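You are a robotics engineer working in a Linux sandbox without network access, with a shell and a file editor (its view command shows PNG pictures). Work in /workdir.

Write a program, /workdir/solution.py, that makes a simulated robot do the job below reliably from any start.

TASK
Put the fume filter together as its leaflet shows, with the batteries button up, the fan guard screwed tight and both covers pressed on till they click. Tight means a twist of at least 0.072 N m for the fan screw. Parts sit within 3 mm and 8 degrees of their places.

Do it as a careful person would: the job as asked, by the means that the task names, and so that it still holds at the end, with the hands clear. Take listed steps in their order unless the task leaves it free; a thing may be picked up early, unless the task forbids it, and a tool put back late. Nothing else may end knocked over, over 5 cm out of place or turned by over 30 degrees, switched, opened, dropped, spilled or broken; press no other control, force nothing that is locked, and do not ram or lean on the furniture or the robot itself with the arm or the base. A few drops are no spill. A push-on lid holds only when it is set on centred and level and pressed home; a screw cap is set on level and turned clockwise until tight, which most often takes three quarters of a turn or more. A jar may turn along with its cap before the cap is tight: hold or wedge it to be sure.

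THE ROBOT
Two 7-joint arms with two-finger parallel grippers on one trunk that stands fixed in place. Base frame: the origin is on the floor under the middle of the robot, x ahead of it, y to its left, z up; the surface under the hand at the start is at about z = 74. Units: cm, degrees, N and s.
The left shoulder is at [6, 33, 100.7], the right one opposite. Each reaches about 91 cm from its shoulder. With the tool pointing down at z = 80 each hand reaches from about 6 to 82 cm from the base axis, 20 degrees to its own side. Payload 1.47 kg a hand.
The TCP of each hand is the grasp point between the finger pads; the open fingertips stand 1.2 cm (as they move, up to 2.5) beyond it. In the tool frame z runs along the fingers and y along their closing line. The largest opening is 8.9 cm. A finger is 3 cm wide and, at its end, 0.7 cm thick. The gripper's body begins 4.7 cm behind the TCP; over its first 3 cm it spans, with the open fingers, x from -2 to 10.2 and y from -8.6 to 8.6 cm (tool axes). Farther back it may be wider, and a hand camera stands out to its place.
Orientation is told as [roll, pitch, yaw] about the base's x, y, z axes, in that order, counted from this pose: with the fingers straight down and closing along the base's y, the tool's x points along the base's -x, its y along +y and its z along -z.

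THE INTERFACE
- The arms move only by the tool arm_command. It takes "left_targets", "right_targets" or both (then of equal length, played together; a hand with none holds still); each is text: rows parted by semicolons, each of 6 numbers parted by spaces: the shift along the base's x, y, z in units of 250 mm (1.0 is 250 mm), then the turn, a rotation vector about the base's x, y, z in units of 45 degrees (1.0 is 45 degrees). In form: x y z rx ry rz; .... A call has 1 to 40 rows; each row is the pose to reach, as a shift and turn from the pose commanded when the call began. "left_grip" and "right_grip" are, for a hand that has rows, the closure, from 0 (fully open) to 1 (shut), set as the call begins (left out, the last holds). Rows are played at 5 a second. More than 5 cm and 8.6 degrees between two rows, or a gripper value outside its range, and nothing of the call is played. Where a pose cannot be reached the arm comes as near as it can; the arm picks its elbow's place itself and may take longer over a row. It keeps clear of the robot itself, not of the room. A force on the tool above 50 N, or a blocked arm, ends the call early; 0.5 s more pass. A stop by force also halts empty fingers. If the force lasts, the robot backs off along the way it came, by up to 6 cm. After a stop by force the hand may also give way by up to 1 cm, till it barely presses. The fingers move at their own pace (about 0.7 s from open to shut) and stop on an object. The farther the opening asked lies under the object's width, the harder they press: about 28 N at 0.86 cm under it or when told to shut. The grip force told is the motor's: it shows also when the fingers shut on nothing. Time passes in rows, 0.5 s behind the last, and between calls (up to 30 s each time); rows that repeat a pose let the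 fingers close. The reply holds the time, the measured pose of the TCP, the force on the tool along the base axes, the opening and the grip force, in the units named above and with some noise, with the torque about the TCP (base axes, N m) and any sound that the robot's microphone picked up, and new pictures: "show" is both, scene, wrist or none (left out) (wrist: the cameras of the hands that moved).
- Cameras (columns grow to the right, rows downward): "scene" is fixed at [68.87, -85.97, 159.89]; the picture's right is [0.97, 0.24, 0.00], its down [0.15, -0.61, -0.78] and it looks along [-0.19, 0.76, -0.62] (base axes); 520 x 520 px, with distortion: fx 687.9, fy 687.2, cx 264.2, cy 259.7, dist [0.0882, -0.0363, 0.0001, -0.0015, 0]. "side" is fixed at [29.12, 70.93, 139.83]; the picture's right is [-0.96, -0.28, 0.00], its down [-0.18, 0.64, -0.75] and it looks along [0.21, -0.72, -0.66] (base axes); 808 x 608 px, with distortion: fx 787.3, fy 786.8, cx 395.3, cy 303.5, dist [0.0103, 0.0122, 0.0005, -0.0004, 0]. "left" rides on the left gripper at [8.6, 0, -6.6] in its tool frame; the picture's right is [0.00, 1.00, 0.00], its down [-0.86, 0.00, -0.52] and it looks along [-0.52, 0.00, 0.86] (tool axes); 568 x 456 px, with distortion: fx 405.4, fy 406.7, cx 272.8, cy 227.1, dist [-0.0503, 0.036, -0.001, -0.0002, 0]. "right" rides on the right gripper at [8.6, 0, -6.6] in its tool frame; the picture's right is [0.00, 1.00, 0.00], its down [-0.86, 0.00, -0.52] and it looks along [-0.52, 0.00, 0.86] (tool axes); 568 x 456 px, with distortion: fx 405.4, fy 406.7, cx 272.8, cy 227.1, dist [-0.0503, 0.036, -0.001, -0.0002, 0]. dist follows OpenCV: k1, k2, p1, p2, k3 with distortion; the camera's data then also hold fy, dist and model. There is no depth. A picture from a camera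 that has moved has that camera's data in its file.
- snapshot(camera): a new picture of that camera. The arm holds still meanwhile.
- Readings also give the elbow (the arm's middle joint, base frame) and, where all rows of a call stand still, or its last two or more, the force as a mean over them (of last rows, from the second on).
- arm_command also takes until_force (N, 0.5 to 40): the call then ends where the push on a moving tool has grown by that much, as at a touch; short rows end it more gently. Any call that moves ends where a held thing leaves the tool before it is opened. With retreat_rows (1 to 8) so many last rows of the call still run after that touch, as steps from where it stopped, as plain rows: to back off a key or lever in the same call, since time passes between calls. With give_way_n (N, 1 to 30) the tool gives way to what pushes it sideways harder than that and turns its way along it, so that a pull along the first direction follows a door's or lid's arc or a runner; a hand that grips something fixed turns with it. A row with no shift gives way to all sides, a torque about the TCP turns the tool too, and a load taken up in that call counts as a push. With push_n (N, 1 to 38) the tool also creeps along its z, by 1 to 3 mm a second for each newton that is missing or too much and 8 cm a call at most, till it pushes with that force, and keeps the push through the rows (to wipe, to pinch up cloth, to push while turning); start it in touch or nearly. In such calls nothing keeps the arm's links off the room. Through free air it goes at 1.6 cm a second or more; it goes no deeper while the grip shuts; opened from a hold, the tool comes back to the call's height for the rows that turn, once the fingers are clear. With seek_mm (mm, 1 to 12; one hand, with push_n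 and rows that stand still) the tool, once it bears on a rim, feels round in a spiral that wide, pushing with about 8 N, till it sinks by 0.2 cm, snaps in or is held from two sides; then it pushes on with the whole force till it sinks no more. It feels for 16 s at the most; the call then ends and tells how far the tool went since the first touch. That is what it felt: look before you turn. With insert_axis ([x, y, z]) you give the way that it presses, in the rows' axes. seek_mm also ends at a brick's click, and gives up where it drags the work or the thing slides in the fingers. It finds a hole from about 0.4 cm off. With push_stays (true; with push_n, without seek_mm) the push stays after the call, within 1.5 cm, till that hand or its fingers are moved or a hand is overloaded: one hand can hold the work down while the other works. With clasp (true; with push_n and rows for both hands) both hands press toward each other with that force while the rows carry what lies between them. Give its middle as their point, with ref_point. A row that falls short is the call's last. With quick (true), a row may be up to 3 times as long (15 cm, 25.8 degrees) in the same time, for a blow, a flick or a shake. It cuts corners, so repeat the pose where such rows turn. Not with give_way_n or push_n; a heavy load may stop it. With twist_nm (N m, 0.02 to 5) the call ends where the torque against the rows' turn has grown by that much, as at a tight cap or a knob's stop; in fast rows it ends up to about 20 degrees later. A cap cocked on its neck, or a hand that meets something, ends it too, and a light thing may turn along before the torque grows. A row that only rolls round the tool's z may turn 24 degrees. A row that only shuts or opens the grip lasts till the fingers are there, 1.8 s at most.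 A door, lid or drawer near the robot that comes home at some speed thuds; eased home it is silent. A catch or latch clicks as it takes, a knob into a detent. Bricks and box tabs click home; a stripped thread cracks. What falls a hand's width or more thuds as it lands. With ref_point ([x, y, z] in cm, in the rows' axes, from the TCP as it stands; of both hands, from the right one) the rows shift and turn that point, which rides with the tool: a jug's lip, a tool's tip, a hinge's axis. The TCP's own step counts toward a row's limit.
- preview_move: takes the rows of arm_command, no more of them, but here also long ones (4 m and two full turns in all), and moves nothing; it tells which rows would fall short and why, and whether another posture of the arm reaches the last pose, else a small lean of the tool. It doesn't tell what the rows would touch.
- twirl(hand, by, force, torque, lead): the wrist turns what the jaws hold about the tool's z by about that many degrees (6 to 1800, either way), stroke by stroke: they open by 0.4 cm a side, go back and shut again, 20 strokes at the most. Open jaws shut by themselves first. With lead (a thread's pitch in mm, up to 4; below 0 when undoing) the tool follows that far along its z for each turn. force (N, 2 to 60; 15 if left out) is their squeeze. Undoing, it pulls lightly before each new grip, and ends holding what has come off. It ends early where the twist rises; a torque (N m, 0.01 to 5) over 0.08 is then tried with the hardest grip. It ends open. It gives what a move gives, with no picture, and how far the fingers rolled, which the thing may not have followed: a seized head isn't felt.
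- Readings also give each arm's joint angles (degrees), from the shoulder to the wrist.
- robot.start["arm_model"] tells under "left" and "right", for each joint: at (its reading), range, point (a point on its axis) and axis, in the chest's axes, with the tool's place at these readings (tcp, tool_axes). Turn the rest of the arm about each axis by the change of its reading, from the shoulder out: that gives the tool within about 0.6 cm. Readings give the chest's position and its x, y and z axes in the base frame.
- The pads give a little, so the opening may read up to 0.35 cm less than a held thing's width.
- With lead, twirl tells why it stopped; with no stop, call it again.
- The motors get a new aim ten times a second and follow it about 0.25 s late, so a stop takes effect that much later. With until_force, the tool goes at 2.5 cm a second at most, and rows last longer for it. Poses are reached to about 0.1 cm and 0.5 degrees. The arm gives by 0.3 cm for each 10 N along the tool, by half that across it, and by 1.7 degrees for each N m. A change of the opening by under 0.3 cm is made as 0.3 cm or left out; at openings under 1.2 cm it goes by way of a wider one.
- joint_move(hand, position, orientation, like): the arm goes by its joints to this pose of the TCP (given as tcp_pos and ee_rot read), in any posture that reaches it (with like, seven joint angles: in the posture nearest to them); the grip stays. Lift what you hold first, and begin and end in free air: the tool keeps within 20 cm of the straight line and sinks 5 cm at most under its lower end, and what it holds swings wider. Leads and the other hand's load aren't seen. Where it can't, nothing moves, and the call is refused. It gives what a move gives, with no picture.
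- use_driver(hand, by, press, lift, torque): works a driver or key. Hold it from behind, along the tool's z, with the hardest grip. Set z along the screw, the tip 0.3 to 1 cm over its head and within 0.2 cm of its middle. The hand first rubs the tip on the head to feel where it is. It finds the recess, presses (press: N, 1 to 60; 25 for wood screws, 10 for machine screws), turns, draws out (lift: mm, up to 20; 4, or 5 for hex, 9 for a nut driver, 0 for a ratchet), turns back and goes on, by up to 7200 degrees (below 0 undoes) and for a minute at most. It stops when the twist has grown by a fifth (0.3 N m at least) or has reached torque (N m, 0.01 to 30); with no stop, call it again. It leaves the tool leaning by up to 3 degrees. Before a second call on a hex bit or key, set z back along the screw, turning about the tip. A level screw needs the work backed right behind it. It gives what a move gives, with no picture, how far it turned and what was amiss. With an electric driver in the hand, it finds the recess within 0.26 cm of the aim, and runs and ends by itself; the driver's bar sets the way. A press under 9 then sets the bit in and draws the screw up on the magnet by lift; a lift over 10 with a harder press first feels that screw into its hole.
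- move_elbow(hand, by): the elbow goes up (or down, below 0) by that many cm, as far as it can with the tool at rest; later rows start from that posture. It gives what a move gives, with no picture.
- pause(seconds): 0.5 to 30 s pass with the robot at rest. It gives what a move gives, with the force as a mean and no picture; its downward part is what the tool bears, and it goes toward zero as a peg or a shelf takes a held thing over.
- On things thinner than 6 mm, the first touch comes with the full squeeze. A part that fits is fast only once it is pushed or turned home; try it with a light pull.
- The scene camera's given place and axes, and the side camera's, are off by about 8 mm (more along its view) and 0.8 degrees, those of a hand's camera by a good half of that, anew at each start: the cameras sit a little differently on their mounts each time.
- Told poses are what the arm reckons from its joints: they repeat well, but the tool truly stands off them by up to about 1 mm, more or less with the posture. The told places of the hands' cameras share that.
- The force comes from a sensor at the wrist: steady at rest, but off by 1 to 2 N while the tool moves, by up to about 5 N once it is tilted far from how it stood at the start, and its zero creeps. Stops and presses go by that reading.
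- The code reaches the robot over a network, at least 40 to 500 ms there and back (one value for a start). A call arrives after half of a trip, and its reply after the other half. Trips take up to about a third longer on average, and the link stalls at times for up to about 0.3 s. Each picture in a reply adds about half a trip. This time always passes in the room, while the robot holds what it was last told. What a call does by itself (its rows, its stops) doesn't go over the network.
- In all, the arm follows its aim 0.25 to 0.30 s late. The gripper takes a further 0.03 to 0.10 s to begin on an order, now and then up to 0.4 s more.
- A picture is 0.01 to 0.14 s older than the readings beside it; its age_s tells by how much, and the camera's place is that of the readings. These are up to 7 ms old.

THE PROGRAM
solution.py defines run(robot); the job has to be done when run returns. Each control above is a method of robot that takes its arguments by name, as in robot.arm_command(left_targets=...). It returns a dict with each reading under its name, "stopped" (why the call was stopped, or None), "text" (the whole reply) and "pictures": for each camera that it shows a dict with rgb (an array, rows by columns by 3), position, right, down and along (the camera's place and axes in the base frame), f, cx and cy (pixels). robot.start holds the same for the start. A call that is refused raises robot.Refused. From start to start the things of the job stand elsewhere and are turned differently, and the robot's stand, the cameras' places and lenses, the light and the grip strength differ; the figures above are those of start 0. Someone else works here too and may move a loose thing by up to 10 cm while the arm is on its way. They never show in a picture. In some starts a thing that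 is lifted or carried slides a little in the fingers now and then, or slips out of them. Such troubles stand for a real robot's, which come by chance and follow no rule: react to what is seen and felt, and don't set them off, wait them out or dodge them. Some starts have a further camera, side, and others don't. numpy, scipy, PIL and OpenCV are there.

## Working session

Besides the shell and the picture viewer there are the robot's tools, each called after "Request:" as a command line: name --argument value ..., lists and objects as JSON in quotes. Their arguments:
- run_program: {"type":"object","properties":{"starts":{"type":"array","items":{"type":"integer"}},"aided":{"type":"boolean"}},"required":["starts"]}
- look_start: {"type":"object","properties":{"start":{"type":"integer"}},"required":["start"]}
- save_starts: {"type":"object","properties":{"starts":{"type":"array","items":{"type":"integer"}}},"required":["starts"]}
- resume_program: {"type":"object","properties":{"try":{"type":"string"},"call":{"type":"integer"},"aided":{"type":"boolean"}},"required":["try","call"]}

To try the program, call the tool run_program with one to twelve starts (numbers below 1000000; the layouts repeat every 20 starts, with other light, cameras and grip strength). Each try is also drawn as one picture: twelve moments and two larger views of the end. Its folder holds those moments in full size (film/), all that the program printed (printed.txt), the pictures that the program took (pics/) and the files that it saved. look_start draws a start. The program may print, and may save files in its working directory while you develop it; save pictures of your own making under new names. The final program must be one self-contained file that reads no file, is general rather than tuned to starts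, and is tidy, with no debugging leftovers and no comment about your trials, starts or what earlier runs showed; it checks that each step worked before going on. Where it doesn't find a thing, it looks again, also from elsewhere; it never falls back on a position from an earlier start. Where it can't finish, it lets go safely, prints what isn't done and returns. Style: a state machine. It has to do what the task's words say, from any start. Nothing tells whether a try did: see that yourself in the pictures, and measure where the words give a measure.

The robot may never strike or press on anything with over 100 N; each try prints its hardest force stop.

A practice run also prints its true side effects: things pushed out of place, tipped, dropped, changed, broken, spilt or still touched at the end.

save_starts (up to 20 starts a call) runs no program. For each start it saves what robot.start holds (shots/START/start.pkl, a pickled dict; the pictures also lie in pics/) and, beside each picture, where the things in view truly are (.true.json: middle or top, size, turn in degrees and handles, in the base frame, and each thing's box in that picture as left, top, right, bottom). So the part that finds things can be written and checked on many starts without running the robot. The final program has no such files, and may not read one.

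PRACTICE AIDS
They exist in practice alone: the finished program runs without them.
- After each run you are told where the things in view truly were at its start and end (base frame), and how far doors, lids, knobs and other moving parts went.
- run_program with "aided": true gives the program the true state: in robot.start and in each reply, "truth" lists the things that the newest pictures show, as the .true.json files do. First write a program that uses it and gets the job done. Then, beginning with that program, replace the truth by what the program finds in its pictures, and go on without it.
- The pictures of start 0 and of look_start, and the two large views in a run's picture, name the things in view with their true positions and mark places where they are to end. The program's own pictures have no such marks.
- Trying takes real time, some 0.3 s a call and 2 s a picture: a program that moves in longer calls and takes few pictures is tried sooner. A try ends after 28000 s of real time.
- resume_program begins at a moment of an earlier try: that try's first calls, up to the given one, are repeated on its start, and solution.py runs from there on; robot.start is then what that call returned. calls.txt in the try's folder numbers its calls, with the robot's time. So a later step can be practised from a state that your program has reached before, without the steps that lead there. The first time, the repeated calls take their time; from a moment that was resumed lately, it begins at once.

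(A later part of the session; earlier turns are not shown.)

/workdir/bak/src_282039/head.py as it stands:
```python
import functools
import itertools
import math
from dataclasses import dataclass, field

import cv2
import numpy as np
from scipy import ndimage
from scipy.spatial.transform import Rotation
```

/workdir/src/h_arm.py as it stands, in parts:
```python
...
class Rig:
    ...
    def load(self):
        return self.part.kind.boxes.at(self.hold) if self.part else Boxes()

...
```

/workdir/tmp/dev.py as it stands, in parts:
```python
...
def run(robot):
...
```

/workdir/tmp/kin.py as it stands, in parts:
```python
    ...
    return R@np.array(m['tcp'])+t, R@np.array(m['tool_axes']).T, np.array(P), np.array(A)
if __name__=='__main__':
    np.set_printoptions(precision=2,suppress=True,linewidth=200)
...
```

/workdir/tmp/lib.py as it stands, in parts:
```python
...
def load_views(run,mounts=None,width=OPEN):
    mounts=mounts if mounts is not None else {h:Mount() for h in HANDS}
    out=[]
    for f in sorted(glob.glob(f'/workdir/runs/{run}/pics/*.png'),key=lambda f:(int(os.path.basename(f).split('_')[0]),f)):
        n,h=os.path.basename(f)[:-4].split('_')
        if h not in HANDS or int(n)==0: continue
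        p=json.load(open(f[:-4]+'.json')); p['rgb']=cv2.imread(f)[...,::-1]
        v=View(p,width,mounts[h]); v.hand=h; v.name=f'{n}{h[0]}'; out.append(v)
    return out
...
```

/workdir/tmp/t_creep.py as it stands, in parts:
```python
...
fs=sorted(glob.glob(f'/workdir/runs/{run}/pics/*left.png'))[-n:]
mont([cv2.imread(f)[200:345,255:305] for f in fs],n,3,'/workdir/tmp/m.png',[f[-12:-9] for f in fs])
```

```bash
cd /workdir/runs; cat > ../tmp/lg.sh <<'EOF'
#!/bin/bash
# lg.sh run from to [all]
cut -c1-330 /workdir/runs/$1/log.txt | awk -v a=$2 -v b=$3 '{ if (match($0,/^  #[0-9]+/)) n=substr($0,4,RLENGTH-3)+0; if (n>=a && n<=b) print }' | grep -v "^  #.*look" | sed 's/ arm_comma//; s/the force on the tool changed by as much as was asked/TOUCH/; s/ j=\[[^]]*\]//; s/until_force/uf/; s/ ([a-z]* hand)://; s/np.float64//g; s/array//g; s/  */ /g; s/\[ /[/g' | { [ "$4" ] && cat || grep -v "t=.* n=[0-9]* {} .*[0-9] *$"; }
EOF
chmod +x ../tmp/lg.sh; ../tmp/lg.sh 022_start9 279 406; ../tmp/lg.sh 022_start9 443 486
```

```text
== CHECK @279 fan guard setbacks=0 cpu=183
seated? [0.04 -0.03 -0.08 -0.33 0.14 0.27] 0.72
== PLAN @280 screw setbacks=0 cpu=183
plan screw left FIT tilt 28 w 0.9 2.7 cost 1.16 [8.15 -17.23 -3.22 19.76 82.24 -22.07] [5.5 2.7 2.3 0. 0. -90. ]
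== TAKE @280 screw setbacks=0 cpu=183
 #282 t=672.9 l n=1 {'grip': 0.696} p=[27.83, 49.9, 104.94] r=[0.0, -0.1, 59.9] f=[-0.6, 0.4, -0.5] w=2.73 
sight [0. 0.1 0. 0. -0. 2. ] 0.75
 #285 t=685.6 l n=9 {'uf': 4} p=[33.11, -2.73, 78.04] r=[-0.1, 56.1, -114.9] f=[-0.6, 0.0, -1.4] w=2.73 
sight [0.02 -0.04 -0. -0. 0. -3.75] 0.86
 #289 t=690.1 l n=4 {'uf': 2} p=[33.07, -2.72, 77.52] r=[0.0, 55.6, -118.7] f=[-0.4, -0.1, -0.7] w=2.73 row 4 TOUCH 
 #290 t=691.5 l n=2 {'uf': 2} p=[33.08, -2.71, 77.52] r=[0.0, 55.6, -118.8] f=[-0.5, 0.3, -0.9] w=2.73 row 2 TOUCH 
at take [-0.06 0.01 0.03 -0.11 -0.41 0.08]
 #291 t=692.7 l n=1 {'grip': 1.0} p=[33.07, -2.72, 77.53] r=[0.0, 55.6, -118.7] f=[-0.8, -0.1, -0.7] w=0.89 
== FIT @292 screw setbacks=0 cpu=184
hold screw [0.01 -0.03 0.11 2.56 3.49 -1.56] 0.56 0.75 32
housing [-0.05 0.1 -0. 0. -0. -0.3 ]
guard [-0.05 -0.05 0. 0.25 0.08 0.88] 0.71 122
aimed [0.07 0. 1.03 0.24 -0.05 0.01]
 #298 t=704.2 l n=3 {'uf': 3} p=[56.44, 1.93, 84.11] r=[3.1, -31.6, 178.1] f=[-0.9, 0.2, 0.3] w=0.89 row 3 TOUCH 
 #299 t=705.5 l n=3 {'uf': 3} p=[56.43, 1.93, 84.11] r=[3.5, -31.6, 177.7] f=[-0.8, -0.1, -0.1] w=0.89 row 2 TOUCH 
lowered 0.86
 #301 t=724.1 l n=1 {'push_n': 3, 'seek_mm': 2.5} p=[55.26, 2.19, 83.81] r=[3.6, -32.5, 177.3] f=[-1.1, -0.2, -0.1] w=0.89 row 1 it sank and bears again, or is held from two sides {'the left tool went since the first touch': [-1.1, 0.23, -0.3]}
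sought [-1.15 0.24 0.59 -0.06 0.76 -0.58] it sank and bears again, or is held from two sides; the commanded pose is now the measured one
 #302 t=725.3 l n=2 {'uf': 3} p=[55.28, 2.2, 83.78] r=[3.6, -32.4, 177.3] f=[-0.9, 0.3, -0.4] w=0.89 row 2 TOUCH 
 #303 t=726.6 l n=2 {'uf': 3} p=[55.3, 2.2, 83.76] r=[3.6, -32.4, 177.3] f=[-0.9, -0.3, -0.2] w=0.89 row 2 TOUCH 
lowered 0.54
hold screw [0.36 -0.02 0.46 -1.11 9.92 0.94] 0.53 0.74 30
housing [-0.01 0. -0. 0. -0. -0. ]
guard [-0.05 0.26 -0.03 0. 0.03 0.19] 0.95 183
TROUBLE the part has slid too far in the fingers
== RECOVER @305 screw setbacks=1 cpu=184
== SET_DOWN @306 screw setbacks=1 cpu=185
hold screw [-0.56 -0.01 0.39 1.32 -13.14 -0.62] 0.31 0.57 30
 #309 t=737.6 l n=2 {'uf': 3} p=[37.89, 4.99, 79.13] r=[1.2, 55.6, -122.0] f=[-0.4, 0.1, -1.8] w=0.89 
 #310 t=739.2 l n=3 {'uf': 2} p=[37.89, 5.01, 78.32] r=[1.2, 55.5, -121.9] f=[-0.6, 0.3, -1.3] w=0.89 row 3 TOUCH 
 #311 t=740.5 l n=1 {'uf': 2} p=[37.89, 5.0, 78.11] r=[1.2, 55.5, -121.9] f=[-0.6, 0.1, -1.0] w=0.89 row 1 TOUCH 
 #312 t=741.7 l n=1 {'grip': 0.798} p=[37.89, 4.99, 78.13] r=[1.2, 55.5, -122.0] f=[-0.5, 0.1, -1.2] w=1.76 
inspect screw (([0.76, -12.31, -3.23, 24.55, 81.31, -27.39]), (0.75))
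== PLAN @322 screw setbacks=1.5 cpu=186
plan screw left FIT tilt 28 w 0.9 2.7 cost 0.97 [0.76 -12.31 -3.23 24.55 81.31 -27.39] [5.5 2.7 2.3 0. 0. -90. ]
== TAKE @322 screw setbacks=1.5 cpu=187
 #323 t=769.0 l n=1 {'grip': 0.696} p=[38.9, 7.49, 84.84] r=[0.2, 9.7, 179.6] f=[-0.1, 1.0, -0.5] w=2.67 
sight [-0.03 0.01 -0. 0. 0. 0. ] 0.94
 #326 t=777.3 l n=9 {'uf': 4} p=[37.93, 4.89, 78.11] r=[-0.5, 55.8, -124.5] f=[-0.6, 0.5, -1.5] w=2.67 
sight [-0.04 0.01 0. 0. 0. 0. ] 0.81
 #330 t=781.9 l n=4 {'uf': 2} p=[37.78, 4.8, 77.51] r=[-0.5, 55.8, -124.0] f=[-0.9, 0.3, -0.4] w=2.67 row 4 TOUCH 
 #331 t=783.1 l n=2 {'uf': 2} p=[37.8, 4.83, 77.51] r=[-0.1, 55.8, -123.6] f=[-0.4, 0.2, -0.6] w=2.67 row 2 TOUCH 
at take [-0.1 0.03 -0.01 0.27 -0.22 -0.11]
 #332 t=784.3 l n=1 {'grip': 1.0} p=[37.79, 4.8, 77.52] r=[-0.1, 55.8, -123.6] f=[-0.4, -0.3, -1.0] w=0.89 
== FIT @333 screw setbacks=1.5 cpu=187
hold screw [-0.12 0.01 0.18 0.54 -8.3 -0.14] 0.48 0.86 50
housing [0.02 -0.02 0. -0. 0. 0.08]
guard [-0.02 0.23 -0.01 -0.08 0.04 0.05] 0.96 112
aimed [-0.01 -0.04 1.02 -0.23 0.2 -0.13]
 #339 t=796.0 l n=3 {'uf': 3} p=[55.91, 1.93, 84.53] r=[0.8, -20.0, 179.6] f=[-0.8, 0.0, 0.5] w=0.89 row 3 TOUCH 
 #340 t=797.4 l n=3 {'uf': 3} p=[55.9, 1.94, 84.53] r=[0.8, -20.0, 179.6] f=[-1.0, 0.2, 0.0] w=0.89 row 2 TOUCH 
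lowered 0.79
 #342 t=803.6 l n=1 {'push_n': 3, 'seek_mm': 2.5} p=[55.46, 1.85, 83.3] r=[0.3, -19.5, 179.7] f=[-0.2, 0.1, 0.6] w=0.89 row 1 it sank and bears again, or is held from two sides {'the left tool went since the first touch': [-0.41, -0.08, -1.26]}
sought [-0.41 -0.09 -0.46 0.23 -0.3 -0.2 ] it sank and bears again, or is held from two sides; the commanded pose is now the measured one
 #343 t=804.6 l n=1 {'uf': 3} p=[55.42, 1.87, 83.49] r=[0.4, -19.6, 179.7] f=[-0.9, 0.4, -0.3] w=0.89 
lowered -0.26
 #344 t=805.9 l n=1 {'grip': 0.798} p=[55.44, 1.86, 83.5] r=[0.4, -19.6, 179.7] f=[-0.7, 0.2, -0.2] w=1.76 
== CHECK @345 screw setbacks=1.5 cpu=187
seated? [0. 0.08 0.16 -0.15 -0.01 -0. ] 0.33
TROUBLE the part is not in its seat
== RECOVER @346 screw setbacks=2.5 cpu=187
== LOCATE @346 screw setbacks=2.5 cpu=187
seated? [0.1 -0.03 -0.02 0.25 -0.14 -0.01] 0.42
== PLAN @354 screw setbacks=0 cpu=188
plan screw right SET_DOWN tilt 84 w 0.9 1.8 cost 3.53 [15.39 -5.07 -3.23 -111.36 17.05 123.54] [0. -12. -3.24 -0. 84. 0. ]
== TAKE @354 screw setbacks=0 cpu=190
 #356 t=834.8 r n=1 {'grip': 0.798} p=[28.0, -49.95, 104.92] r=[-0.3, -0.1, -60.4] f=[0.2, 0.0, 0.2] w=1.76 
sight [0.07 0. 0. -0. -0. 3.75] 0.88
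 #359 t=846.7 r n=7 {'uf': 4} p=[46.99, -5.68, 77.84] r=[-0.4, -0.3, 75.9] f=[0.6, -0.1, 0.2] w=1.76 
sight [-0.05 -0.13 0. 0. 0. 0. ] 0.85
 #363 t=851.0 r n=4 {'uf': 2} p=[47.04, -5.73, 77.46] r=[0.1, 0.2, 76.4] f=[0.4, -0.1, 0.1] w=1.76 row 4 TOUCH 
 #364 t=852.3 r n=3 {'uf': 2} p=[47.06, -5.74, 77.45] r=[0.0, 0.0, 76.4] f=[0.4, -0.3, 0.8] w=1.76 row 2 TOUCH 
at take [-0.02 0.01 0. -0. -0. 0. ]
 #365 t=853.7 r n=1 {'grip': 1.0} p=[47.05, -5.75, 77.45] r=[0.0, -0.1, 76.4] f=[0.4, 0.0, 0.2] w=0.89 
== SET_DOWN @366 screw setbacks=0 cpu=191
hold screw [-0.1 -0.03 -0. -0.62 0.03 3.02] 0.63 0.7 56
 #369 t=863.9 r n=1 {'uf': 3} p=[39.67, 5.23, 78.31] r=[-0.4, -0.2, -87.1] f=[0.4, 0.0, 0.1] w=0.89 
 #370 t=865.6 r n=3 {'uf': 2} p=[39.7, 5.25, 77.45] r=[-0.4, -0.2, -87.1] f=[0.3, -0.2, 0.5] w=0.89 row 3 TOUCH 
 #371 t=866.9 r n=1 {'uf': 2} p=[39.71, 5.27, 77.45] r=[-0.5, -0.2, -87.1] f=[0.1, -0.2, 0.8] w=0.89 row 1 TOUCH 
 #372 t=868.2 r n=1 {'grip': 0.798} p=[39.7, 5.29, 77.48] r=[-0.4, -0.2, -87.1] f=[0.0, 0.2, 0.9] w=1.76 
inspect screw (([-0.01, -11.88, -3.23, 0.1 , 83.95, -0.26]), (0.76))
== PLAN @382 screw setbacks=0.5 cpu=192
plan screw right FIT tilt 28 w 0.9 2.7 cost 1.21 [-0.01 -11.88 -3.23 0.1 83.95 -0.26] [5.5 -2.7 2.3 0. -0. 90. ]
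== TAKE @382 screw setbacks=0.5 cpu=193
 #383 t=889.8 r n=1 {'grip': 0.696} p=[39.08, 7.44, 85.05] r=[-0.4, 10.0, -179.9] f=[0.5, 0.0, 0.3] w=2.67 
sight [-0.02 0.12 0. -0. 0. 1. ] 0.95
 #386 t=899.0 r n=9 {'uf': 4} p=[39.72, 5.37, 78.08] r=[-0.2, 55.9, -89.6] f=[0.5, -0.1, 0.1] w=2.67 
sight [0.06 -0.15 -0. -0. -0. -1. ] 0.97
 #390 t=903.6 r n=4 {'uf': 2} p=[39.76, 5.2, 77.59] r=[0.1, 56.1, -90.2] f=[0.6, -0.1, 0.4] w=2.67 row 4 TOUCH 
 #391 t=905.0 r n=2 {'uf': 2} p=[39.74, 5.19, 77.59] r=[0.1, 56.1, -90.1] f=[0.6, -0.6, 0.6] w=2.67 row 2 TOUCH 
at take [-0.06 0.01 -0.03 0.02 0.1 -0.09]
 #392 t=906.4 r n=1 {'grip': 1.0} p=[39.72, 5.21, 77.6] r=[0.1, 56.1, -90.6] f=[0.3, 0.1, 0.0] w=0.92 
== FIT @393 screw setbacks=0.5 cpu=193
hold screw [-0.08 -0.01 -0.01 4.09 -9.55 -1.81] 0.67 0.85 32
housing [0.03 0. 0. -0. 0. 0.15]
guard [-0.03 -0.03 0.03 -0.01 0.08 -0.79] 0.75 124
aimed [-0.06 -0.02 1.01 0.04 -0.23 0.26]
 #399 t=918.0 r n=3 {'uf': 3} p=[47.03, 1.81, 84.49] r=[4.8, -18.6, -1.2] f=[0.4, -0.1, 0.9] w=0.92 row 2 TOUCH 
 #400 t=919.2 r n=3 {'uf': 3} p=[47.06, 1.82, 84.49] r=[4.7, -18.6, -1.3] f=[0.3, -0.3, 0.5] w=0.92 row 2 TOUCH 
lowered 0.81
 #402 t=933.0 r n=1 {'push_n': 3, 'seek_mm': 2.5} p=[47.56, 1.95, 82.93] r=[3.8, -17.4, -0.9] f=[-0.3, -0.7, 0.2] w=0.92 row 1 it sank and bears again, or is held from two sides {'the right tool went since the first touch': [0.55, 0.1, -1.56]}
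sought [0.47 0.06 -0.79 -0.89 0.99 0.16] it sank and bears again, or is held from two sides; the commanded pose is now the measured one
 #403 t=934.1 r n=1 {'uf': 3} p=[47.62, 1.94, 83.43] r=[3.9, -17.4, -0.9] f=[0.3, 0.2, 0.0] w=0.92 
lowered -0.29
 #404 t=935.3 r n=1 {'grip': 0.798} p=[47.62, 1.97, 83.45] r=[3.9, -17.4, -0.9] f=[0.3, 0.1, 0.1] w=1.76 
== CHECK @405 screw setbacks=0.5 cpu=193
seated? [-0. 0.04 -0.08 -0.05 -0.04 0. ] 0.46
== PLAN @406 screwdriver setbacks=0 cpu=193
== SURVEY @406 screwdriver setbacks=0 cpu=193
inspect green cover (([-28.83, -19.15, -2.5 , 1.36, 0.07, 144.85]), (0.83))
== PLAN @443 screwdriver setbacks=0 cpu=198
plan screwdriver right DRIVE tilt 0 w 3.3 5.1 cost 0.23 [26.44 -9.58 1.23 0.32 -0.77 16.62] [26.5 -9.5 1.15 0. 0. 0. ]
== TAKE @443 screwdriver setbacks=0 cpu=198
 #445 t=1027.5 r n=1 {'grip': 0.426} p=[28.07, -49.89, 104.99] r=[0.1, 0.3, -60.0] f=[0.4, 0.1, 0.4] w=5.08 
sight [-0.02 0.09 0.18 -0.23 0.17 -5.71] 0.48
 #448 t=1034.2 r n=6 {'uf': 4} p=[42.08, -18.68, 83.54] r=[0.0, -0.7, -79.0] f=[0.3, -0.1, 0.0] w=5.08 
sight [0.02 -0. -0.09 -0.2 0.02 -0.87] 0.43
 #450 t=1035.9 r n=2 {'uf': 4} p=[42.07, -18.86, 82.99] r=[0.0, -1.1, -79.5] f=[0.3, -0.5, 0.0] w=5.08 
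at take [-0.03 0.02 -0.01 0.03 0.05 -0.33]
 #451 t=1037.4 r n=1 {'grip': 1.0} p=[42.07, -18.85, 82.97] r=[0.3, -1.3, -79.5] f=[0.4, 0.3, 0.2] w=3.35 
== DRIVE @452 screwdriver setbacks=0 cpu=198
hold screwdriver [-0.01 -0. -0. 0.05 0.09 -0.01] 0.58 0.58 103
guard [0.06 0.08 -0.04 0.05 -0.16 0.48] 0.94 339
 #459 t=1106.6 r use_drive n=1 {'by': 3600, 'press': 10, 'lift': 4, 'torque': 0.11} p=[54.12, 2.04, 89.07] r=[0.3, 0.4, 70.0] f=[0.4, 0.1, -0.6] w=3.35 {'turned': 682.0}
 tip [5.52 2.45 2.62]
 #461 t=1158.8 r use_drive n=1 {'by': 3600, 'press': 10, 'lift': 4, 'torque': 0.11} p=[54.13, 1.95, 88.46] r=[0.7, 0.3, -149.6] f=[0.3, 0.1, 0.9] w=3.35 has grown {'turned': 781.0}
opped: the twist has grown tip [5.6 2.62 2.01]
hold screwdriver [-0.02 0.01 0. -0.01 -0.04 -0.01] 0.5 0.54 103
guard [-0.03 0.08 -0.03 -0.04 -0.21 -0.01] 0.93 337
 #471 t=1222.4 r use_drive n=1 {'by': 3600, 'press': 10, 'lift': 4, 'torque': 0.11} p=[48.74, 1.86, 89.09] r=[0.2, 0.3, 78.5] f=[0.4, -0.1, -0.7] w=3.35 {'turned': 676.0}
 tip [5.66 -2.85 2.64]
 #473 t=1264.7 r use_drive n=1 {'by': 3600, 'press': 10, 'lift': 4, 'torque': 0.11} p=[48.7, 1.9, 88.45] r=[-0.2, 0.5, 101.2] f=[0.0, -0.1, 0.8] w=3.35 has grown {'turned': 823.0}
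opped: the twist has grown tip [5.65 -2.82 2. ]
== FIT @476 screwdriver setbacks=0 cpu=199
hold screwdriver [-0.04 -0.01 0.01 0.06 -0.25 -0.01] 0.5 0.51 103
aimed [0.14 -0. 3.3 -0.02 0.14 -0.46]
 #482 t=1279.8 r n=8 {'uf': 3} p=[42.12, -18.82, 82.92] r=[-0.1, -0.9, -80.4] f=[-0.1, -0.3, 0.6] w=3.35 row 8 TOUCH 
 #483 t=1281.1 r n=1 {'uf': 3} p=[42.02, -18.83, 82.92] r=[0.1, -1.0, -80.2] f=[0.1, -0.4, 0.8] w=3.35 row 1 TOUCH 
lowered -0.08
 #484 t=1282.3 r n=1 {'grip': 0.533} p=[42.03, -18.83, 82.92] r=[0.0, -1.0, -80.2] f=[0.3, -0.1, 0.2] w=4.16 
== CHECK @485 screwdriver setbacks=0 cpu=199
seated? [-0.26 0.12 0.03 -2. -2.27 1.08] 0.33
TROUBLE the part is not in its seat
== RECOVER @486 screwdriver setbacks=1 cpu=199
== LOCATE @486 screwdriver setbacks=1 cpu=199
```

```bash
cd /workdir/runs; ../tmp/lg.sh 022_start13 290 335 | cut -c1-200; cat > ../tmp/ov.py <<'EOF'
"""ov.py run calls(a-b or a,b) [labels] [radius] [scale]: overlay crops"""
import sys,pickle,glob,cv2,numpy as np
def items(run):
    with open(f'/workdir/runs/{run}/shown.pkl','rb') as f:
        while True:
            try: yield pickle.load(f)
            except EOFError: return
def pics(run):
    import re,os
    looks=[int(m.group(1)) for l in open(f'/workdir/runs/{run}/log.txt') for m in [re.match(r'  #(\d+) look',l)] if m]
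    files=sorted((f for f in glob.glob(f'/workdir/runs/{run}/pics/*.png') if not os.path.basename(f).startswith('000_')),key=lambda f:int(os.path.basename(f).split('_')[0]))
    return dict(zip(looks,files[-len(looks):]))
def tile(im,pts,c,r,S,text):
    c=np.round(c if c is not None else (284,260)).astype(int); c=np.clip(c,r,np.array(im.shape[1::-1])-r)
    a=cv2.resize(im[c[1]-r:c[1]+r,c[0]-r:c[0]+r],None,fx=S,fy=S,interpolation=cv2.INTER_CUBIC); a=(255*(a/255.)**.75).astype(np.uint8)
    for q in (pts-(c-r)+.5)*S-.5: cv2.circle(a,tuple((q*16).astype(int)),12,(0,0,255),-1,16,4)
    cv2.putText(a,text,(3,14),0,.45,(0,255,255),1,16); return a
def grid(T,out='/workdir/tmp/m.png',W=1300):
    n=max(1,min(len(T),W//T[0].shape[1])); T=T+[np.zeros_like(T[0])]*(-len(T)%n)
    cv2.imwrite(out,np.vstack([np.hstack(T[i:i+n]) for i in range(0,len(T),n)]))
if __name__=='__main__':
    T=[]; r=int(sys.argv[1]); S=float(sys.argv[2])
    for spec in sys.argv[3:]:
        run,calls,*lab=spec.split(':'); P=pics(run)
        want=set()
        for c in calls.split(','): a,*b=map(int,c.split('-')); want|=set(range(a,(b or [a])[0]+1))
        seen=set()
        for n,label,pts,c,*_ in items(run):
            if n in want and (not lab or label in lab[0].split(',')): T.append(tile(cv2.imread(P[n]),pts,c,r,S,f'{run[9:]} {n} {label}')); seen.add(n)
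        if not lab or 'raw' in lab[0]: T+=[tile(cv2.imread(P[n]),np.zeros((0,2)),None,r,S,f'{run[9:]} {n}') for n in sorted(want) if n in P and n not in seen]
    grid(T)
EOF
python3 ../tmp/ov.py 70 2.2 022_start9:294,304,308,335,395:hold 022_start9:300,341,401 022_start9:346,406:seat
```

```text
 #290 t=688.9 r n=3 {'uf': 3} p=[56.37, 2.37, 81.91] r=[0.3, -0.1, -90.0] f=[-0.3, -0.2, 0.4] w=7.35 row 3 TOUCH 
 #291 t=690.0 r n=2 {'uf': 3} p=[56.37, 2.34, 81.91] r=[0.4, -0.2, -90.3] f=[-0.3, 0.1, -0.1] w=7.35 row 2 TOUCH 
lowered 0.47
 #293 t=707.7 r n=1 {'push_n': 10, 'seek_mm': 2.5} p=[56.33, 1.96, 81.39] r=[0.0, 1.3, -90.2] f=[2.7, 2.3, 9.0] w=7.35 {'the right tool went since the first touch': [-0.09, -0.42, -0.48]}
sought [-0.1 -0.25 -0.05 1.2 0.15 -0.05] 
 #294 t=708.9 r n=1 {'uf': 3} p=[56.33, 1.96, 81.39] r=[0.0, 1.3, -90.1] f=[0.3, 0.6, 0.2] w=7.35 row 1 TOUCH 
 #295 t=710.1 r n=1 {'uf': 3} p=[56.33, 1.97, 81.39] r=[0.0, 1.3, -90.1] f=[-0.1, 0.3, 0.3] w=7.35 row 1 TOUCH 
lowered -0.05
 #296 t=711.2 r n=1 {'grip': 0.083} p=[56.32, 1.96, 81.39] r=[0.0, 1.3, -90.1] f=[-0.1, 0.2, -0.2] w=8.13 
== CHECK @297 fan guard setbacks=0 cpu=205
seated? [0.19 -0.09 -0.04 -0.06 0.5 -0.12] 0.74
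== PLAN @298 screw setbacks=0 cpu=205
plan screw left FIT tilt 24 w 0.9 2.7 cost 1.62 [19.66 9.12 -3.21 44.22 75.29 -49.03] [5.5 2.7 2.3 -0. 0. -75. ]
== TAKE @298 screw setbacks=0 cpu=205
 #300 t=718.8 l n=1 {'grip': 0.696} p=[27.98, 49.73, 104.87] r=[0.0, -0.1, 59.8] f=[-0.2, -0.1, 0.1] w=2.73 
sight [0.04 -0.08 0. 0. -0. -2. ] 0.82
 #303 t=727.6 l n=9 {'uf': 4} p=[58.7, -16.15, 84.04] r=[-0.4, 59.7, -151.3] f=[-0.3, -0.2, 0.5] w=2.73 row 2 TOUCH 
 #304 t=728.9 l n=9 {'uf': 4} p=[58.9, -15.92, 83.95] r=[-0.1, 59.4, -150.9] f=[0.5, 0.4, 1.3] w=2.73 row 2 TOUCH 
TROUBLE the fingers met something
== RECOVER @304 screw setbacks=1 cpu=205
== LOCATE @305 screw setbacks=1 cpu=205
inspect screw (([19.65, 9.1 , -3.22, 44.98, 74.99, -49.87]), (0.84))
== PLAN @314 screw setbacks=1 cpu=206
plan screw left FIT tilt 24 w 0.9 2.7 cost 1.62 [19.65 9.1 -3.22 44.98 74.99 -49.87] [5.5 2.7 2.3 -0. 0. -75. ]
== TAKE @314 screw setbacks=1 cpu=207
 #316 t=760.2 l n=1 {'grip': 0.696} p=[27.84, 49.67, 104.81] r=[0.2, 0.8, 59.6] f=[0.1, -0.2, 0.0] w=2.73 
sight [0.03 -0.1 -0. -0. -0. -2.25] 0.84
 #319 t=768.9 l n=9 {'uf': 4} p=[58.68, -16.25, 84.34] r=[0.9, 59.3, -151.6] f=[-0.1, -0.5, -0.3] w=2.73 row 2 TOUCH 
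 #320 t=770.5 l n=9 {'uf': 4} p=[59.26, -15.89, 83.82] r=[1.0, 59.2, -151.6] f=[0.6, -0.2, 2.0] w=2.73 row 2 TOUCH 
TROUBLE the fingers met something
== RECOVER @320 screw setbacks=2 cpu=207
== LOCATE @321 screw setbacks=2 cpu=207
inspect screw (([19.68, 9.12, -3.22, 45.16, 74.91, -50.07]), (0.83))
== PLAN @330 screw setbacks=2 cpu=208
plan screw left FIT tilt 24 w 0.9 2.7 cost 1.62 [19.68 9.12 -3.22 45.16 74.91 -50.07] [5.5 2.7 2.3 -0. 0. -75. ]
== TAKE @330 screw setbacks=2 cpu=208
 #332 t=800.3 l n=1 {'grip': 0.696} p=[27.84, 49.72, 104.83] r=[0.2, 0.5, 59.7] f=[0.3, -0.4, 0.1] w=2.73 
sight [0.14 0. 0. -0. -0. -5. ] 0.88
 #335 t=809.0 l n=9 {'uf': 4} p=[58.56, -16.21, 84.48] r=[1.0, 59.5, -151.8] f=[0.0, -0.4, -0.3] w=2.73 row 2 TOUCH 
```

View /workdir/tmp/m.png

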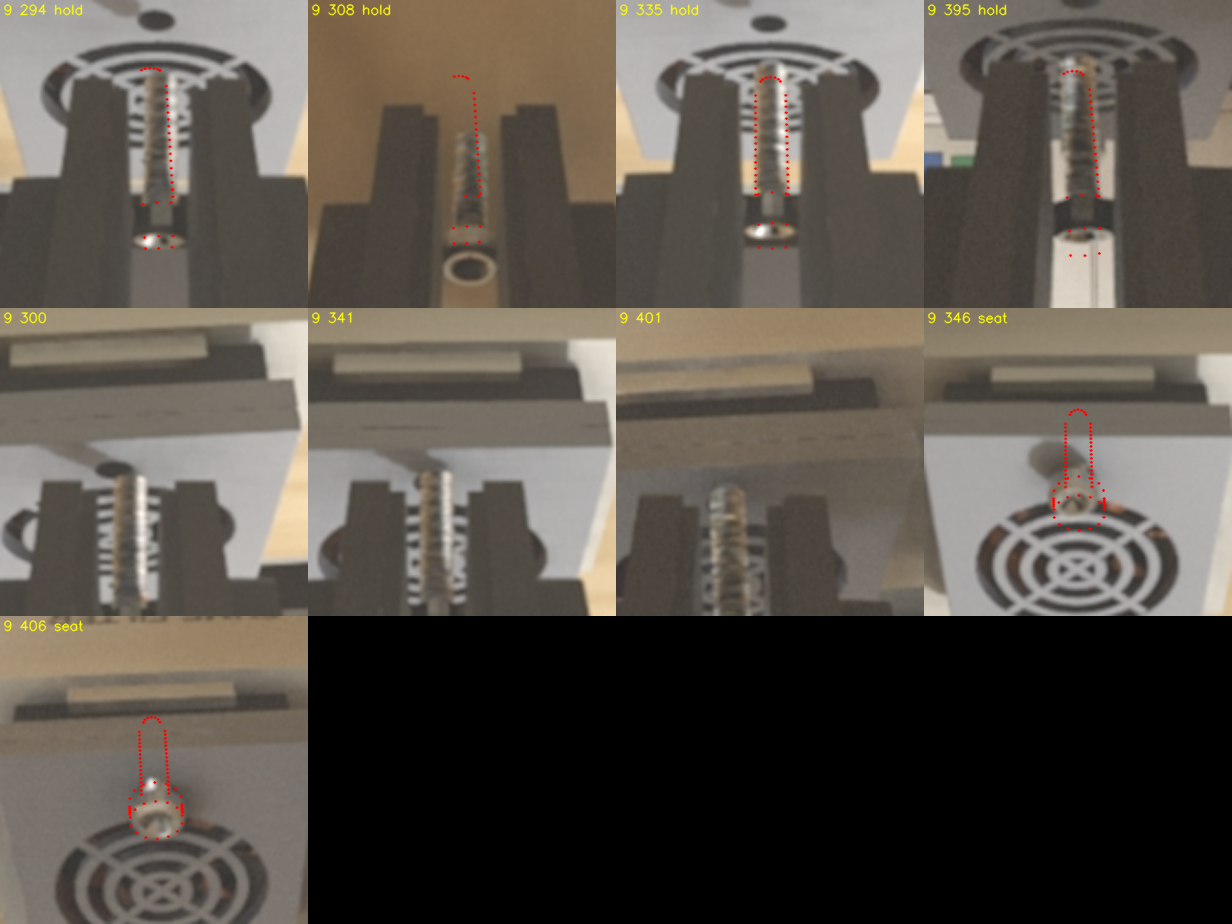

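```bash
cd /workdir && wc -l src/*.py && ls tmp runs bak 2>/dev/null | head -100
```

```text
   155 src/a_geometry.py
   102 src/b_robot_model.py
   337 src/c_vision.py
   208 src/d_things.py
   115 src/e_calibration.py
   352 src/f_search.py
   266 src/g_planning.py
   221 src/h_arm.py
    12 src/head.py
   417 src/i_job.py
  2185 total
bak:
src_282039
src_28_1956

runs:
002_start16
003_start16
004_start4
005_start4
006_start8
007_start11
008_start14
008_start18
008_start5
009_start4
009_start9
010_start4
011_start4
012_start4
013_start4
014_start4
015_start4
016_start4
017_start4
018_start4
019_start4
020_start0
020_start1
020_start2
020_start3
020_start4
020_start5
020_start6
020_start7
020_start8
020_start9
021_start12
021_start13
021_start14
021_start15
021_start16
021_start17
021_start18
021_start19
022_start0
022_start13
022_start4
022_start9

tmp:
_all.py
base.py
build.py
cal.pkl
cal2.pkl
cal8.pkl
cam.py
collect.py
dev.py
exp1.py
fing.py
fit_housing.py
kin.py
lg.sh
lib.py
m.png
mont.py
o.png
o1.png
o2.png
opt.py
ov.py
pnp.py
run1.py
run2.py
run3.py
survey_run.py
t_b1.py
t_b2.py
t_blk.py
t_cal.py
t_col.py
t_creep.py
t_d1.py
t_d2.py
t_d3.py
t_f4.py
t_f5.py
t_f6.py
t_fing.py
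t_fing2.py
t_fing3.py
t_lay.py
t_m1.py
t_m2.py
t_m3.py
t_m4.py
t_p.py
t_plan.py
t_plan2.py
```

```bash
cd /workdir && cat src/head.py src/a_geometry.py src/b_robot_model.py
```

```text
import contextlib
import enum
import functools
import itertools
import math
from dataclasses import dataclass, field, replace

import cv2
import numpy as np
from scipy import ndimage
from scipy.spatial.transform import Rotation

# --------------------------------------------------------------------------- geometry
# A pose is a 4 x 4 matrix. Lengths are in cm, angles in degrees.

X, Y, Z = np.eye(3)


def unit(v):
    v = np.asarray(v, float)
    return v / np.maximum(np.linalg.norm(v, axis=-1, keepdims=True), 1e-12)


def shift(x=0.0, y=0.0, z=0.0):
    pose = np.eye(4)
    pose[:3, 3] = x, y, z
    return pose


def turn(axis, degrees):
    pose = np.eye(4)
    pose[:3, :3] = cv2.Rodrigues(unit(axis) * math.radians(degrees))[0]
    return pose


def nudge(step):
    """The pose of six numbers: a shift and a rotation vector."""
    pose = shift(*step[:3])
    pose[:3, :3] = cv2.Rodrigues(np.radians(step[3:]))[0]
    return pose


def rotation_vector(matrix):
    return Rotation.from_matrix(matrix[:3, :3]).as_rotvec(degrees=True)


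def inverse(pose):
    back = np.eye(4)
    back[:3, :3] = pose[:3, :3].T
    back[:3, 3] = -pose[:3, :3].T @ pose[:3, 3]
    return back


def place(pose, points):
    return np.asarray(points, float) @ pose[:3, :3].T + pose[:3, 3]


def placed_at(pose, point):
    """The same orientation at another point."""
    moved = pose.copy()
    moved[:3, 3] = point
    return moved


def raised(pose, height):
    return shift(z=height) @ pose


def frame(z_axis, y_hint, origin=(0, 0, 0)):
    z_axis = unit(z_axis)
    x_axis = unit(np.cross(y_hint, z_axis))
    pose = shift(*origin)
    pose[:3, :3] = np.column_stack([x_axis, np.cross(z_axis, x_axis), z_axis])
    return pose


def angle_between(a, b):
    return math.degrees(math.acos(np.clip(np.dot(unit(a), unit(b)), -1.0, 1.0)))


def distance(pose_a, pose_b):
    return float(np.linalg.norm(pose_a[:3, 3] - pose_b[:3, 3]))


def swivel(pose_a, pose_b):
    """The angle between the orientations of two poses."""
    return math.degrees(math.acos(np.clip(((pose_a[:3, :3] * pose_b[:3, :3]).sum() - 1) / 2, -1, 1)))


def compass(count):
    """Level unit vectors, evenly spread."""
    angles = np.linspace(0, 2 * np.pi, count, endpoint=False)
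    return np.c_[np.cos(angles), np.sin(angles), np.zeros(count)]


DOWN = turn(Y, 180)  # the tool at roll, pitch and yaw zero
CUBE = np.array(list(itertools.product((-1.0, 1.0), repeat=3)))


class Boxes:
    """Oriented boxes: middles (n, 3), axes (n, 3, 3) as columns, half sizes (n, 3)."""

    def __init__(self, middles=(), axes=(), halves=()):
        self.middles = np.reshape(middles, (-1, 3)).astype(float)
        self.axes = np.reshape(axes, (-1, 3, 3)).astype(float)
        self.halves = np.reshape(halves, (-1, 3)).astype(float)

    @classmethod
    def spanning(cls, *spans):
        """Boxes along the axes, each given as (x0, x1, y0, y1, z0, z1)."""
        ends = np.reshape(spans, (-1, 3, 2))
        return cls(ends.mean(2), [np.eye(3)] * len(ends), np.abs(np.diff(ends)) / 2)

    @classmethod
    def bar(cls, start, end, half_width, half_depth, side=X):
        """A box from one point to another, half_depth thick toward side."""
        axes = frame(np.subtract(end, start), side)[:3, :3]
        length = np.linalg.norm(np.subtract(end, start))
        return cls(np.add(start, end) / 2, axes, (half_width, half_depth, length / 2))

    @classmethod
    def rod(cls, radius, low, high):
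        """A six-sided prism round the z axis."""
        slab = cls.spanning((-radius, radius, -0.5 * radius, 0.5 * radius, low, high))
        return slab + slab.at(turn(Z, 60)) + slab.at(turn(Z, 120))

    def __add__(self, other):
        return Boxes(np.r_[self.middles, other.middles], np.r_[self.axes, other.axes],
                     np.r_[self.halves, other.halves])

    def at(self, pose):
        return Boxes(place(pose, self.middles), pose[:3, :3] @ self.axes, self.halves)

    def grown(self, margin):
        return Boxes(self.middles, self.axes, self.halves + margin)

    def corners(self):
        return self.middles[:, None] + (CUBE * self.halves[:, None]) @ self.axes.swapaxes(1, 2)

    def gap(self, other, far=3.0):
        """The least distance to the other boxes, up to far; below zero where they overlap."""
        apart = other.middles[None] - self.middles[:, None]
        spans = [np.abs(b.axes) @ b.halves[..., None] for b in (self, other)]
        near = (np.abs(apart) < spans[0][:, None, :, 0] + spans[1][None, :, :, 0] + far).all(2)
        mine, theirs = np.nonzero(near)
        if not len(mine):
            return far
        a, b = self.axes[mine].swapaxes(1, 2), other.axes[theirs].swapaxes(1, 2)
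        crossed = unit(np.cross(a[:, :, None], b[:, None]).reshape(-1, 9, 3) + 1e-9)
        tests = np.concatenate([a, b, crossed], 1)
        gaps = (np.abs(tests @ apart[mine, theirs][..., None])
                - np.abs(tests @ self.axes[mine]) @ self.halves[mine][..., None]
                - np.abs(tests @ other.axes[theirs]) @ other.halves[theirs][..., None])
        return min(far, float(gaps.max(1).min()))

    def hide(self, eye, points):
        """Which points lie behind or in one of the boxes, as seen from eye."""
        if not len(self.middles) or not len(points):
            return np.zeros(len(points), bool)
        origin = (eye - self.middles)[:, None] @ self.axes
        ray = (points - eye)[None] @ self.axes
        ray = np.where(np.abs(ray) < 1e-9, 1e-9, ray)
        one, two = (-self.halves[:, None] - origin) / ray, (self.halves[:, None] - origin) / ray
        enter, leave = np.minimum(one, two).max(2), np.maximum(one, two).min(2)
        return ((enter < leave) & (enter < 1) & (leave > 0)).any(0)


# --------------------------------------------------------------------------- the robot's shape

HANDS = ("right", "left")
SIDE = {"right": -1.0, "left": 1.0}
OPEN = 8.89
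LENS = frame((-0.5158, 0, 0.8567), (-0.8567, 0, -0.5158), (8.6, 0, -6.6))  # camera in the tool
UPPER_ARM, FOREARM, WRIST_OFFSET, WRIST_TO_TCP = (5.25, 29.3), (-7.75, 34.25), 7.6, 24.7
JOINT_RANGE = np.array([[-170, 170], [-110, 112], [-170, 170], [32, 170],
                        [-170, 170], [14, 165], [-168, 168]])
ARM_BASES = Boxes.spanning((-2, 14, 25, 41, 60, 108), (-2, 14, -41, -25, 60, 108), (-12, 14, -45, 45, 0, 75))


def fingertip(width):
    """How far the fingertips stand beyond the TCP at an opening."""
    return math.sqrt(5.5 ** 2 - (width / 2 - 0.9) ** 2) - 3.0


@functools.lru_cache(maxsize=256)
def finger_boxes(width):
    tip, inner = fingertip(width), width / 2
    boxes = Boxes()
    for side in (-1, 1):
        boxes += Boxes.spanning(
            (-1.55, 1.55, side * inner, side * (inner + 0.72), tip - 1.2, tip),
            (-1.6, 1.6, side * inner, side * (inner + 1.35), tip - 4.4, tip - 1.2))
    return boxes


@functools.lru_cache(maxsize=256)
def hand_boxes(width):
    """The fingers' links, the gripper's body and the camera, in the tool frame."""
    tip, inner = fingertip(width), width / 2
    boxes = Boxes()
    for side in (-1, 1):
        boxes += Boxes.bar((0, side * (inner + 0.7), tip - 3.9),
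                           (0, side * (inner + 3.0), tip - 6.6), 1.0, 1.6)
    return (boxes + Boxes.bar((3, 0, -12.8), (8.5, 0, -8.8), 0.7, 0.7, Y)
            + Boxes.spanning((-2.6, 2.6, -5.4, 5.4, -7.7, -4.7), (-3.8, 3.8, -5.4, 5.4, -19, -7.7),
                             (-6.1, -3.0, -2.5, 2.5, -12.3, -7.8))
            + Boxes.spanning((-1.5, 1.5, -1.3, 1.3, -3.0, 0.0)).at(LENS))


def posture(hand, tool):
    """Joint angles with the elbow up and the arm's joints in the room; None out of reach."""
    mirror = np.diag([1.0, -SIDE[hand], 1.0, 1.0])
    tool = mirror @ tool @ mirror
    shoulder, way = np.array([6.0, -33.0, 100.7]), tool[:3, 2]
    flange = tool[:3, 3] - WRIST_TO_TCP * way - shoulder
    upper, fore = math.hypot(*UPPER_ARM), math.hypot(*FOREARM)
    forearm = unit([flange[0], flange[1], -0.3 * np.linalg.norm(flange)])
    for _ in range(12):
        wrist = flange - WRIST_OFFSET * unit(forearm - forearm @ way * way)
        span = min(np.linalg.norm(wrist), upper + fore - 1e-6)
        bend = math.acos(max(-1.0, (span ** 2 - upper ** 2 - fore ** 2) / (2 * upper * fore)))
        swing = math.atan2(wrist[1], wrist[0])
        lean = (math.atan2(math.hypot(*wrist[:2]), wrist[2])
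                - math.atan2(fore * math.sin(bend), upper + fore * math.cos(bend)))
        pitch = lean + bend - math.atan2(*FOREARM)
        out = np.array([math.cos(swing), math.sin(swing), 0.0])
        forearm = unit(0.4 * forearm + math.sin(pitch) * out + math.cos(pitch) * Z)
    swing, pitch, lift = np.degrees([swing, pitch, lean - math.atan2(*UPPER_ARM)])
    rest = (turn(Y, -pitch) @ turn(Z, -swing) @ tool @ turn(Z, 180))[:3, :3]
    angles = np.r_[swing, lift, 0.0, pitch - lift, np.degrees(
        [math.atan2(rest[1, 2], rest[0, 2]), math.acos(min(1.0, rest[2, 2])),
         math.atan2(rest[2, 1], -rest[2, 0])])]
    if (angles < JOINT_RANGE[:, 0]).any() or (angles > JOINT_RANGE[:, 1]).any():
        return None
    elbow = upper * (math.sin(lean) * out + math.cos(lean) * Z)
    return angles, place(mirror, shoulder + np.array([elbow, wrist, flange]))


def arm_boxes(joints, tool):
    """Forearm and wrist, from the elbow, the wrist's middle and the last joint."""
    elbow, wrist, flange = joints
    across = np.cross(flange - wrist, tool[:3, 2])
    return (Boxes.bar(elbow, wrist, 5.5, 5.5, across)
            + Boxes.bar(wrist - 4.5 * unit(flange - wrist), flange, 4.8, 7.0, across)
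            + Boxes.bar(flange - 4 * tool[:3, 2], flange + 7 * tool[:3, 2], 4.2, 4.2, across))


def forward(hand, angles):
    """The tool's pose and the arm's joints, as posture gives them, at these joint angles."""
    mirror = np.diag([1.0, -SIDE[hand], 1.0, 1.0])
    elbow = (shift(6, -33, 100.7) @ turn(Z, angles[0]) @ turn(Y, angles[1]) @ turn(Z, angles[2])
             @ shift(UPPER_ARM[0], 0, UPPER_ARM[1]) @ turn(Y, angles[3]))
    wrist = elbow @ shift(FOREARM[0], 0, FOREARM[1]) @ turn(Z, angles[4]) @ turn(Y, angles[5])
    flange = wrist @ shift(x=-WRIST_OFFSET)
    tool = flange @ turn(Z, angles[6] + 180) @ shift(z=WRIST_TO_TCP)
    return mirror @ tool @ mirror, place(mirror, [p[:3, 3] for p in (elbow, wrist, flange)])


def facing(hand, yaw, pitch=0.0):
    """The tool pointing down, turned inward by yaw; at a pitch of 31 its camera looks down."""
    return turn(Z, SIDE[hand] * yaw) @ turn(Y, pitch) @ DOWN


def aimed_at(attitude, point, away):
    """The tool's pose, in this attitude, whose camera sees a point from so far away."""
    camera = placed_at(attitude, (0, 0, 0)) @ LENS
    return placed_at(attitude, point - away * camera[:3, 2] - camera[:3, 3])
```

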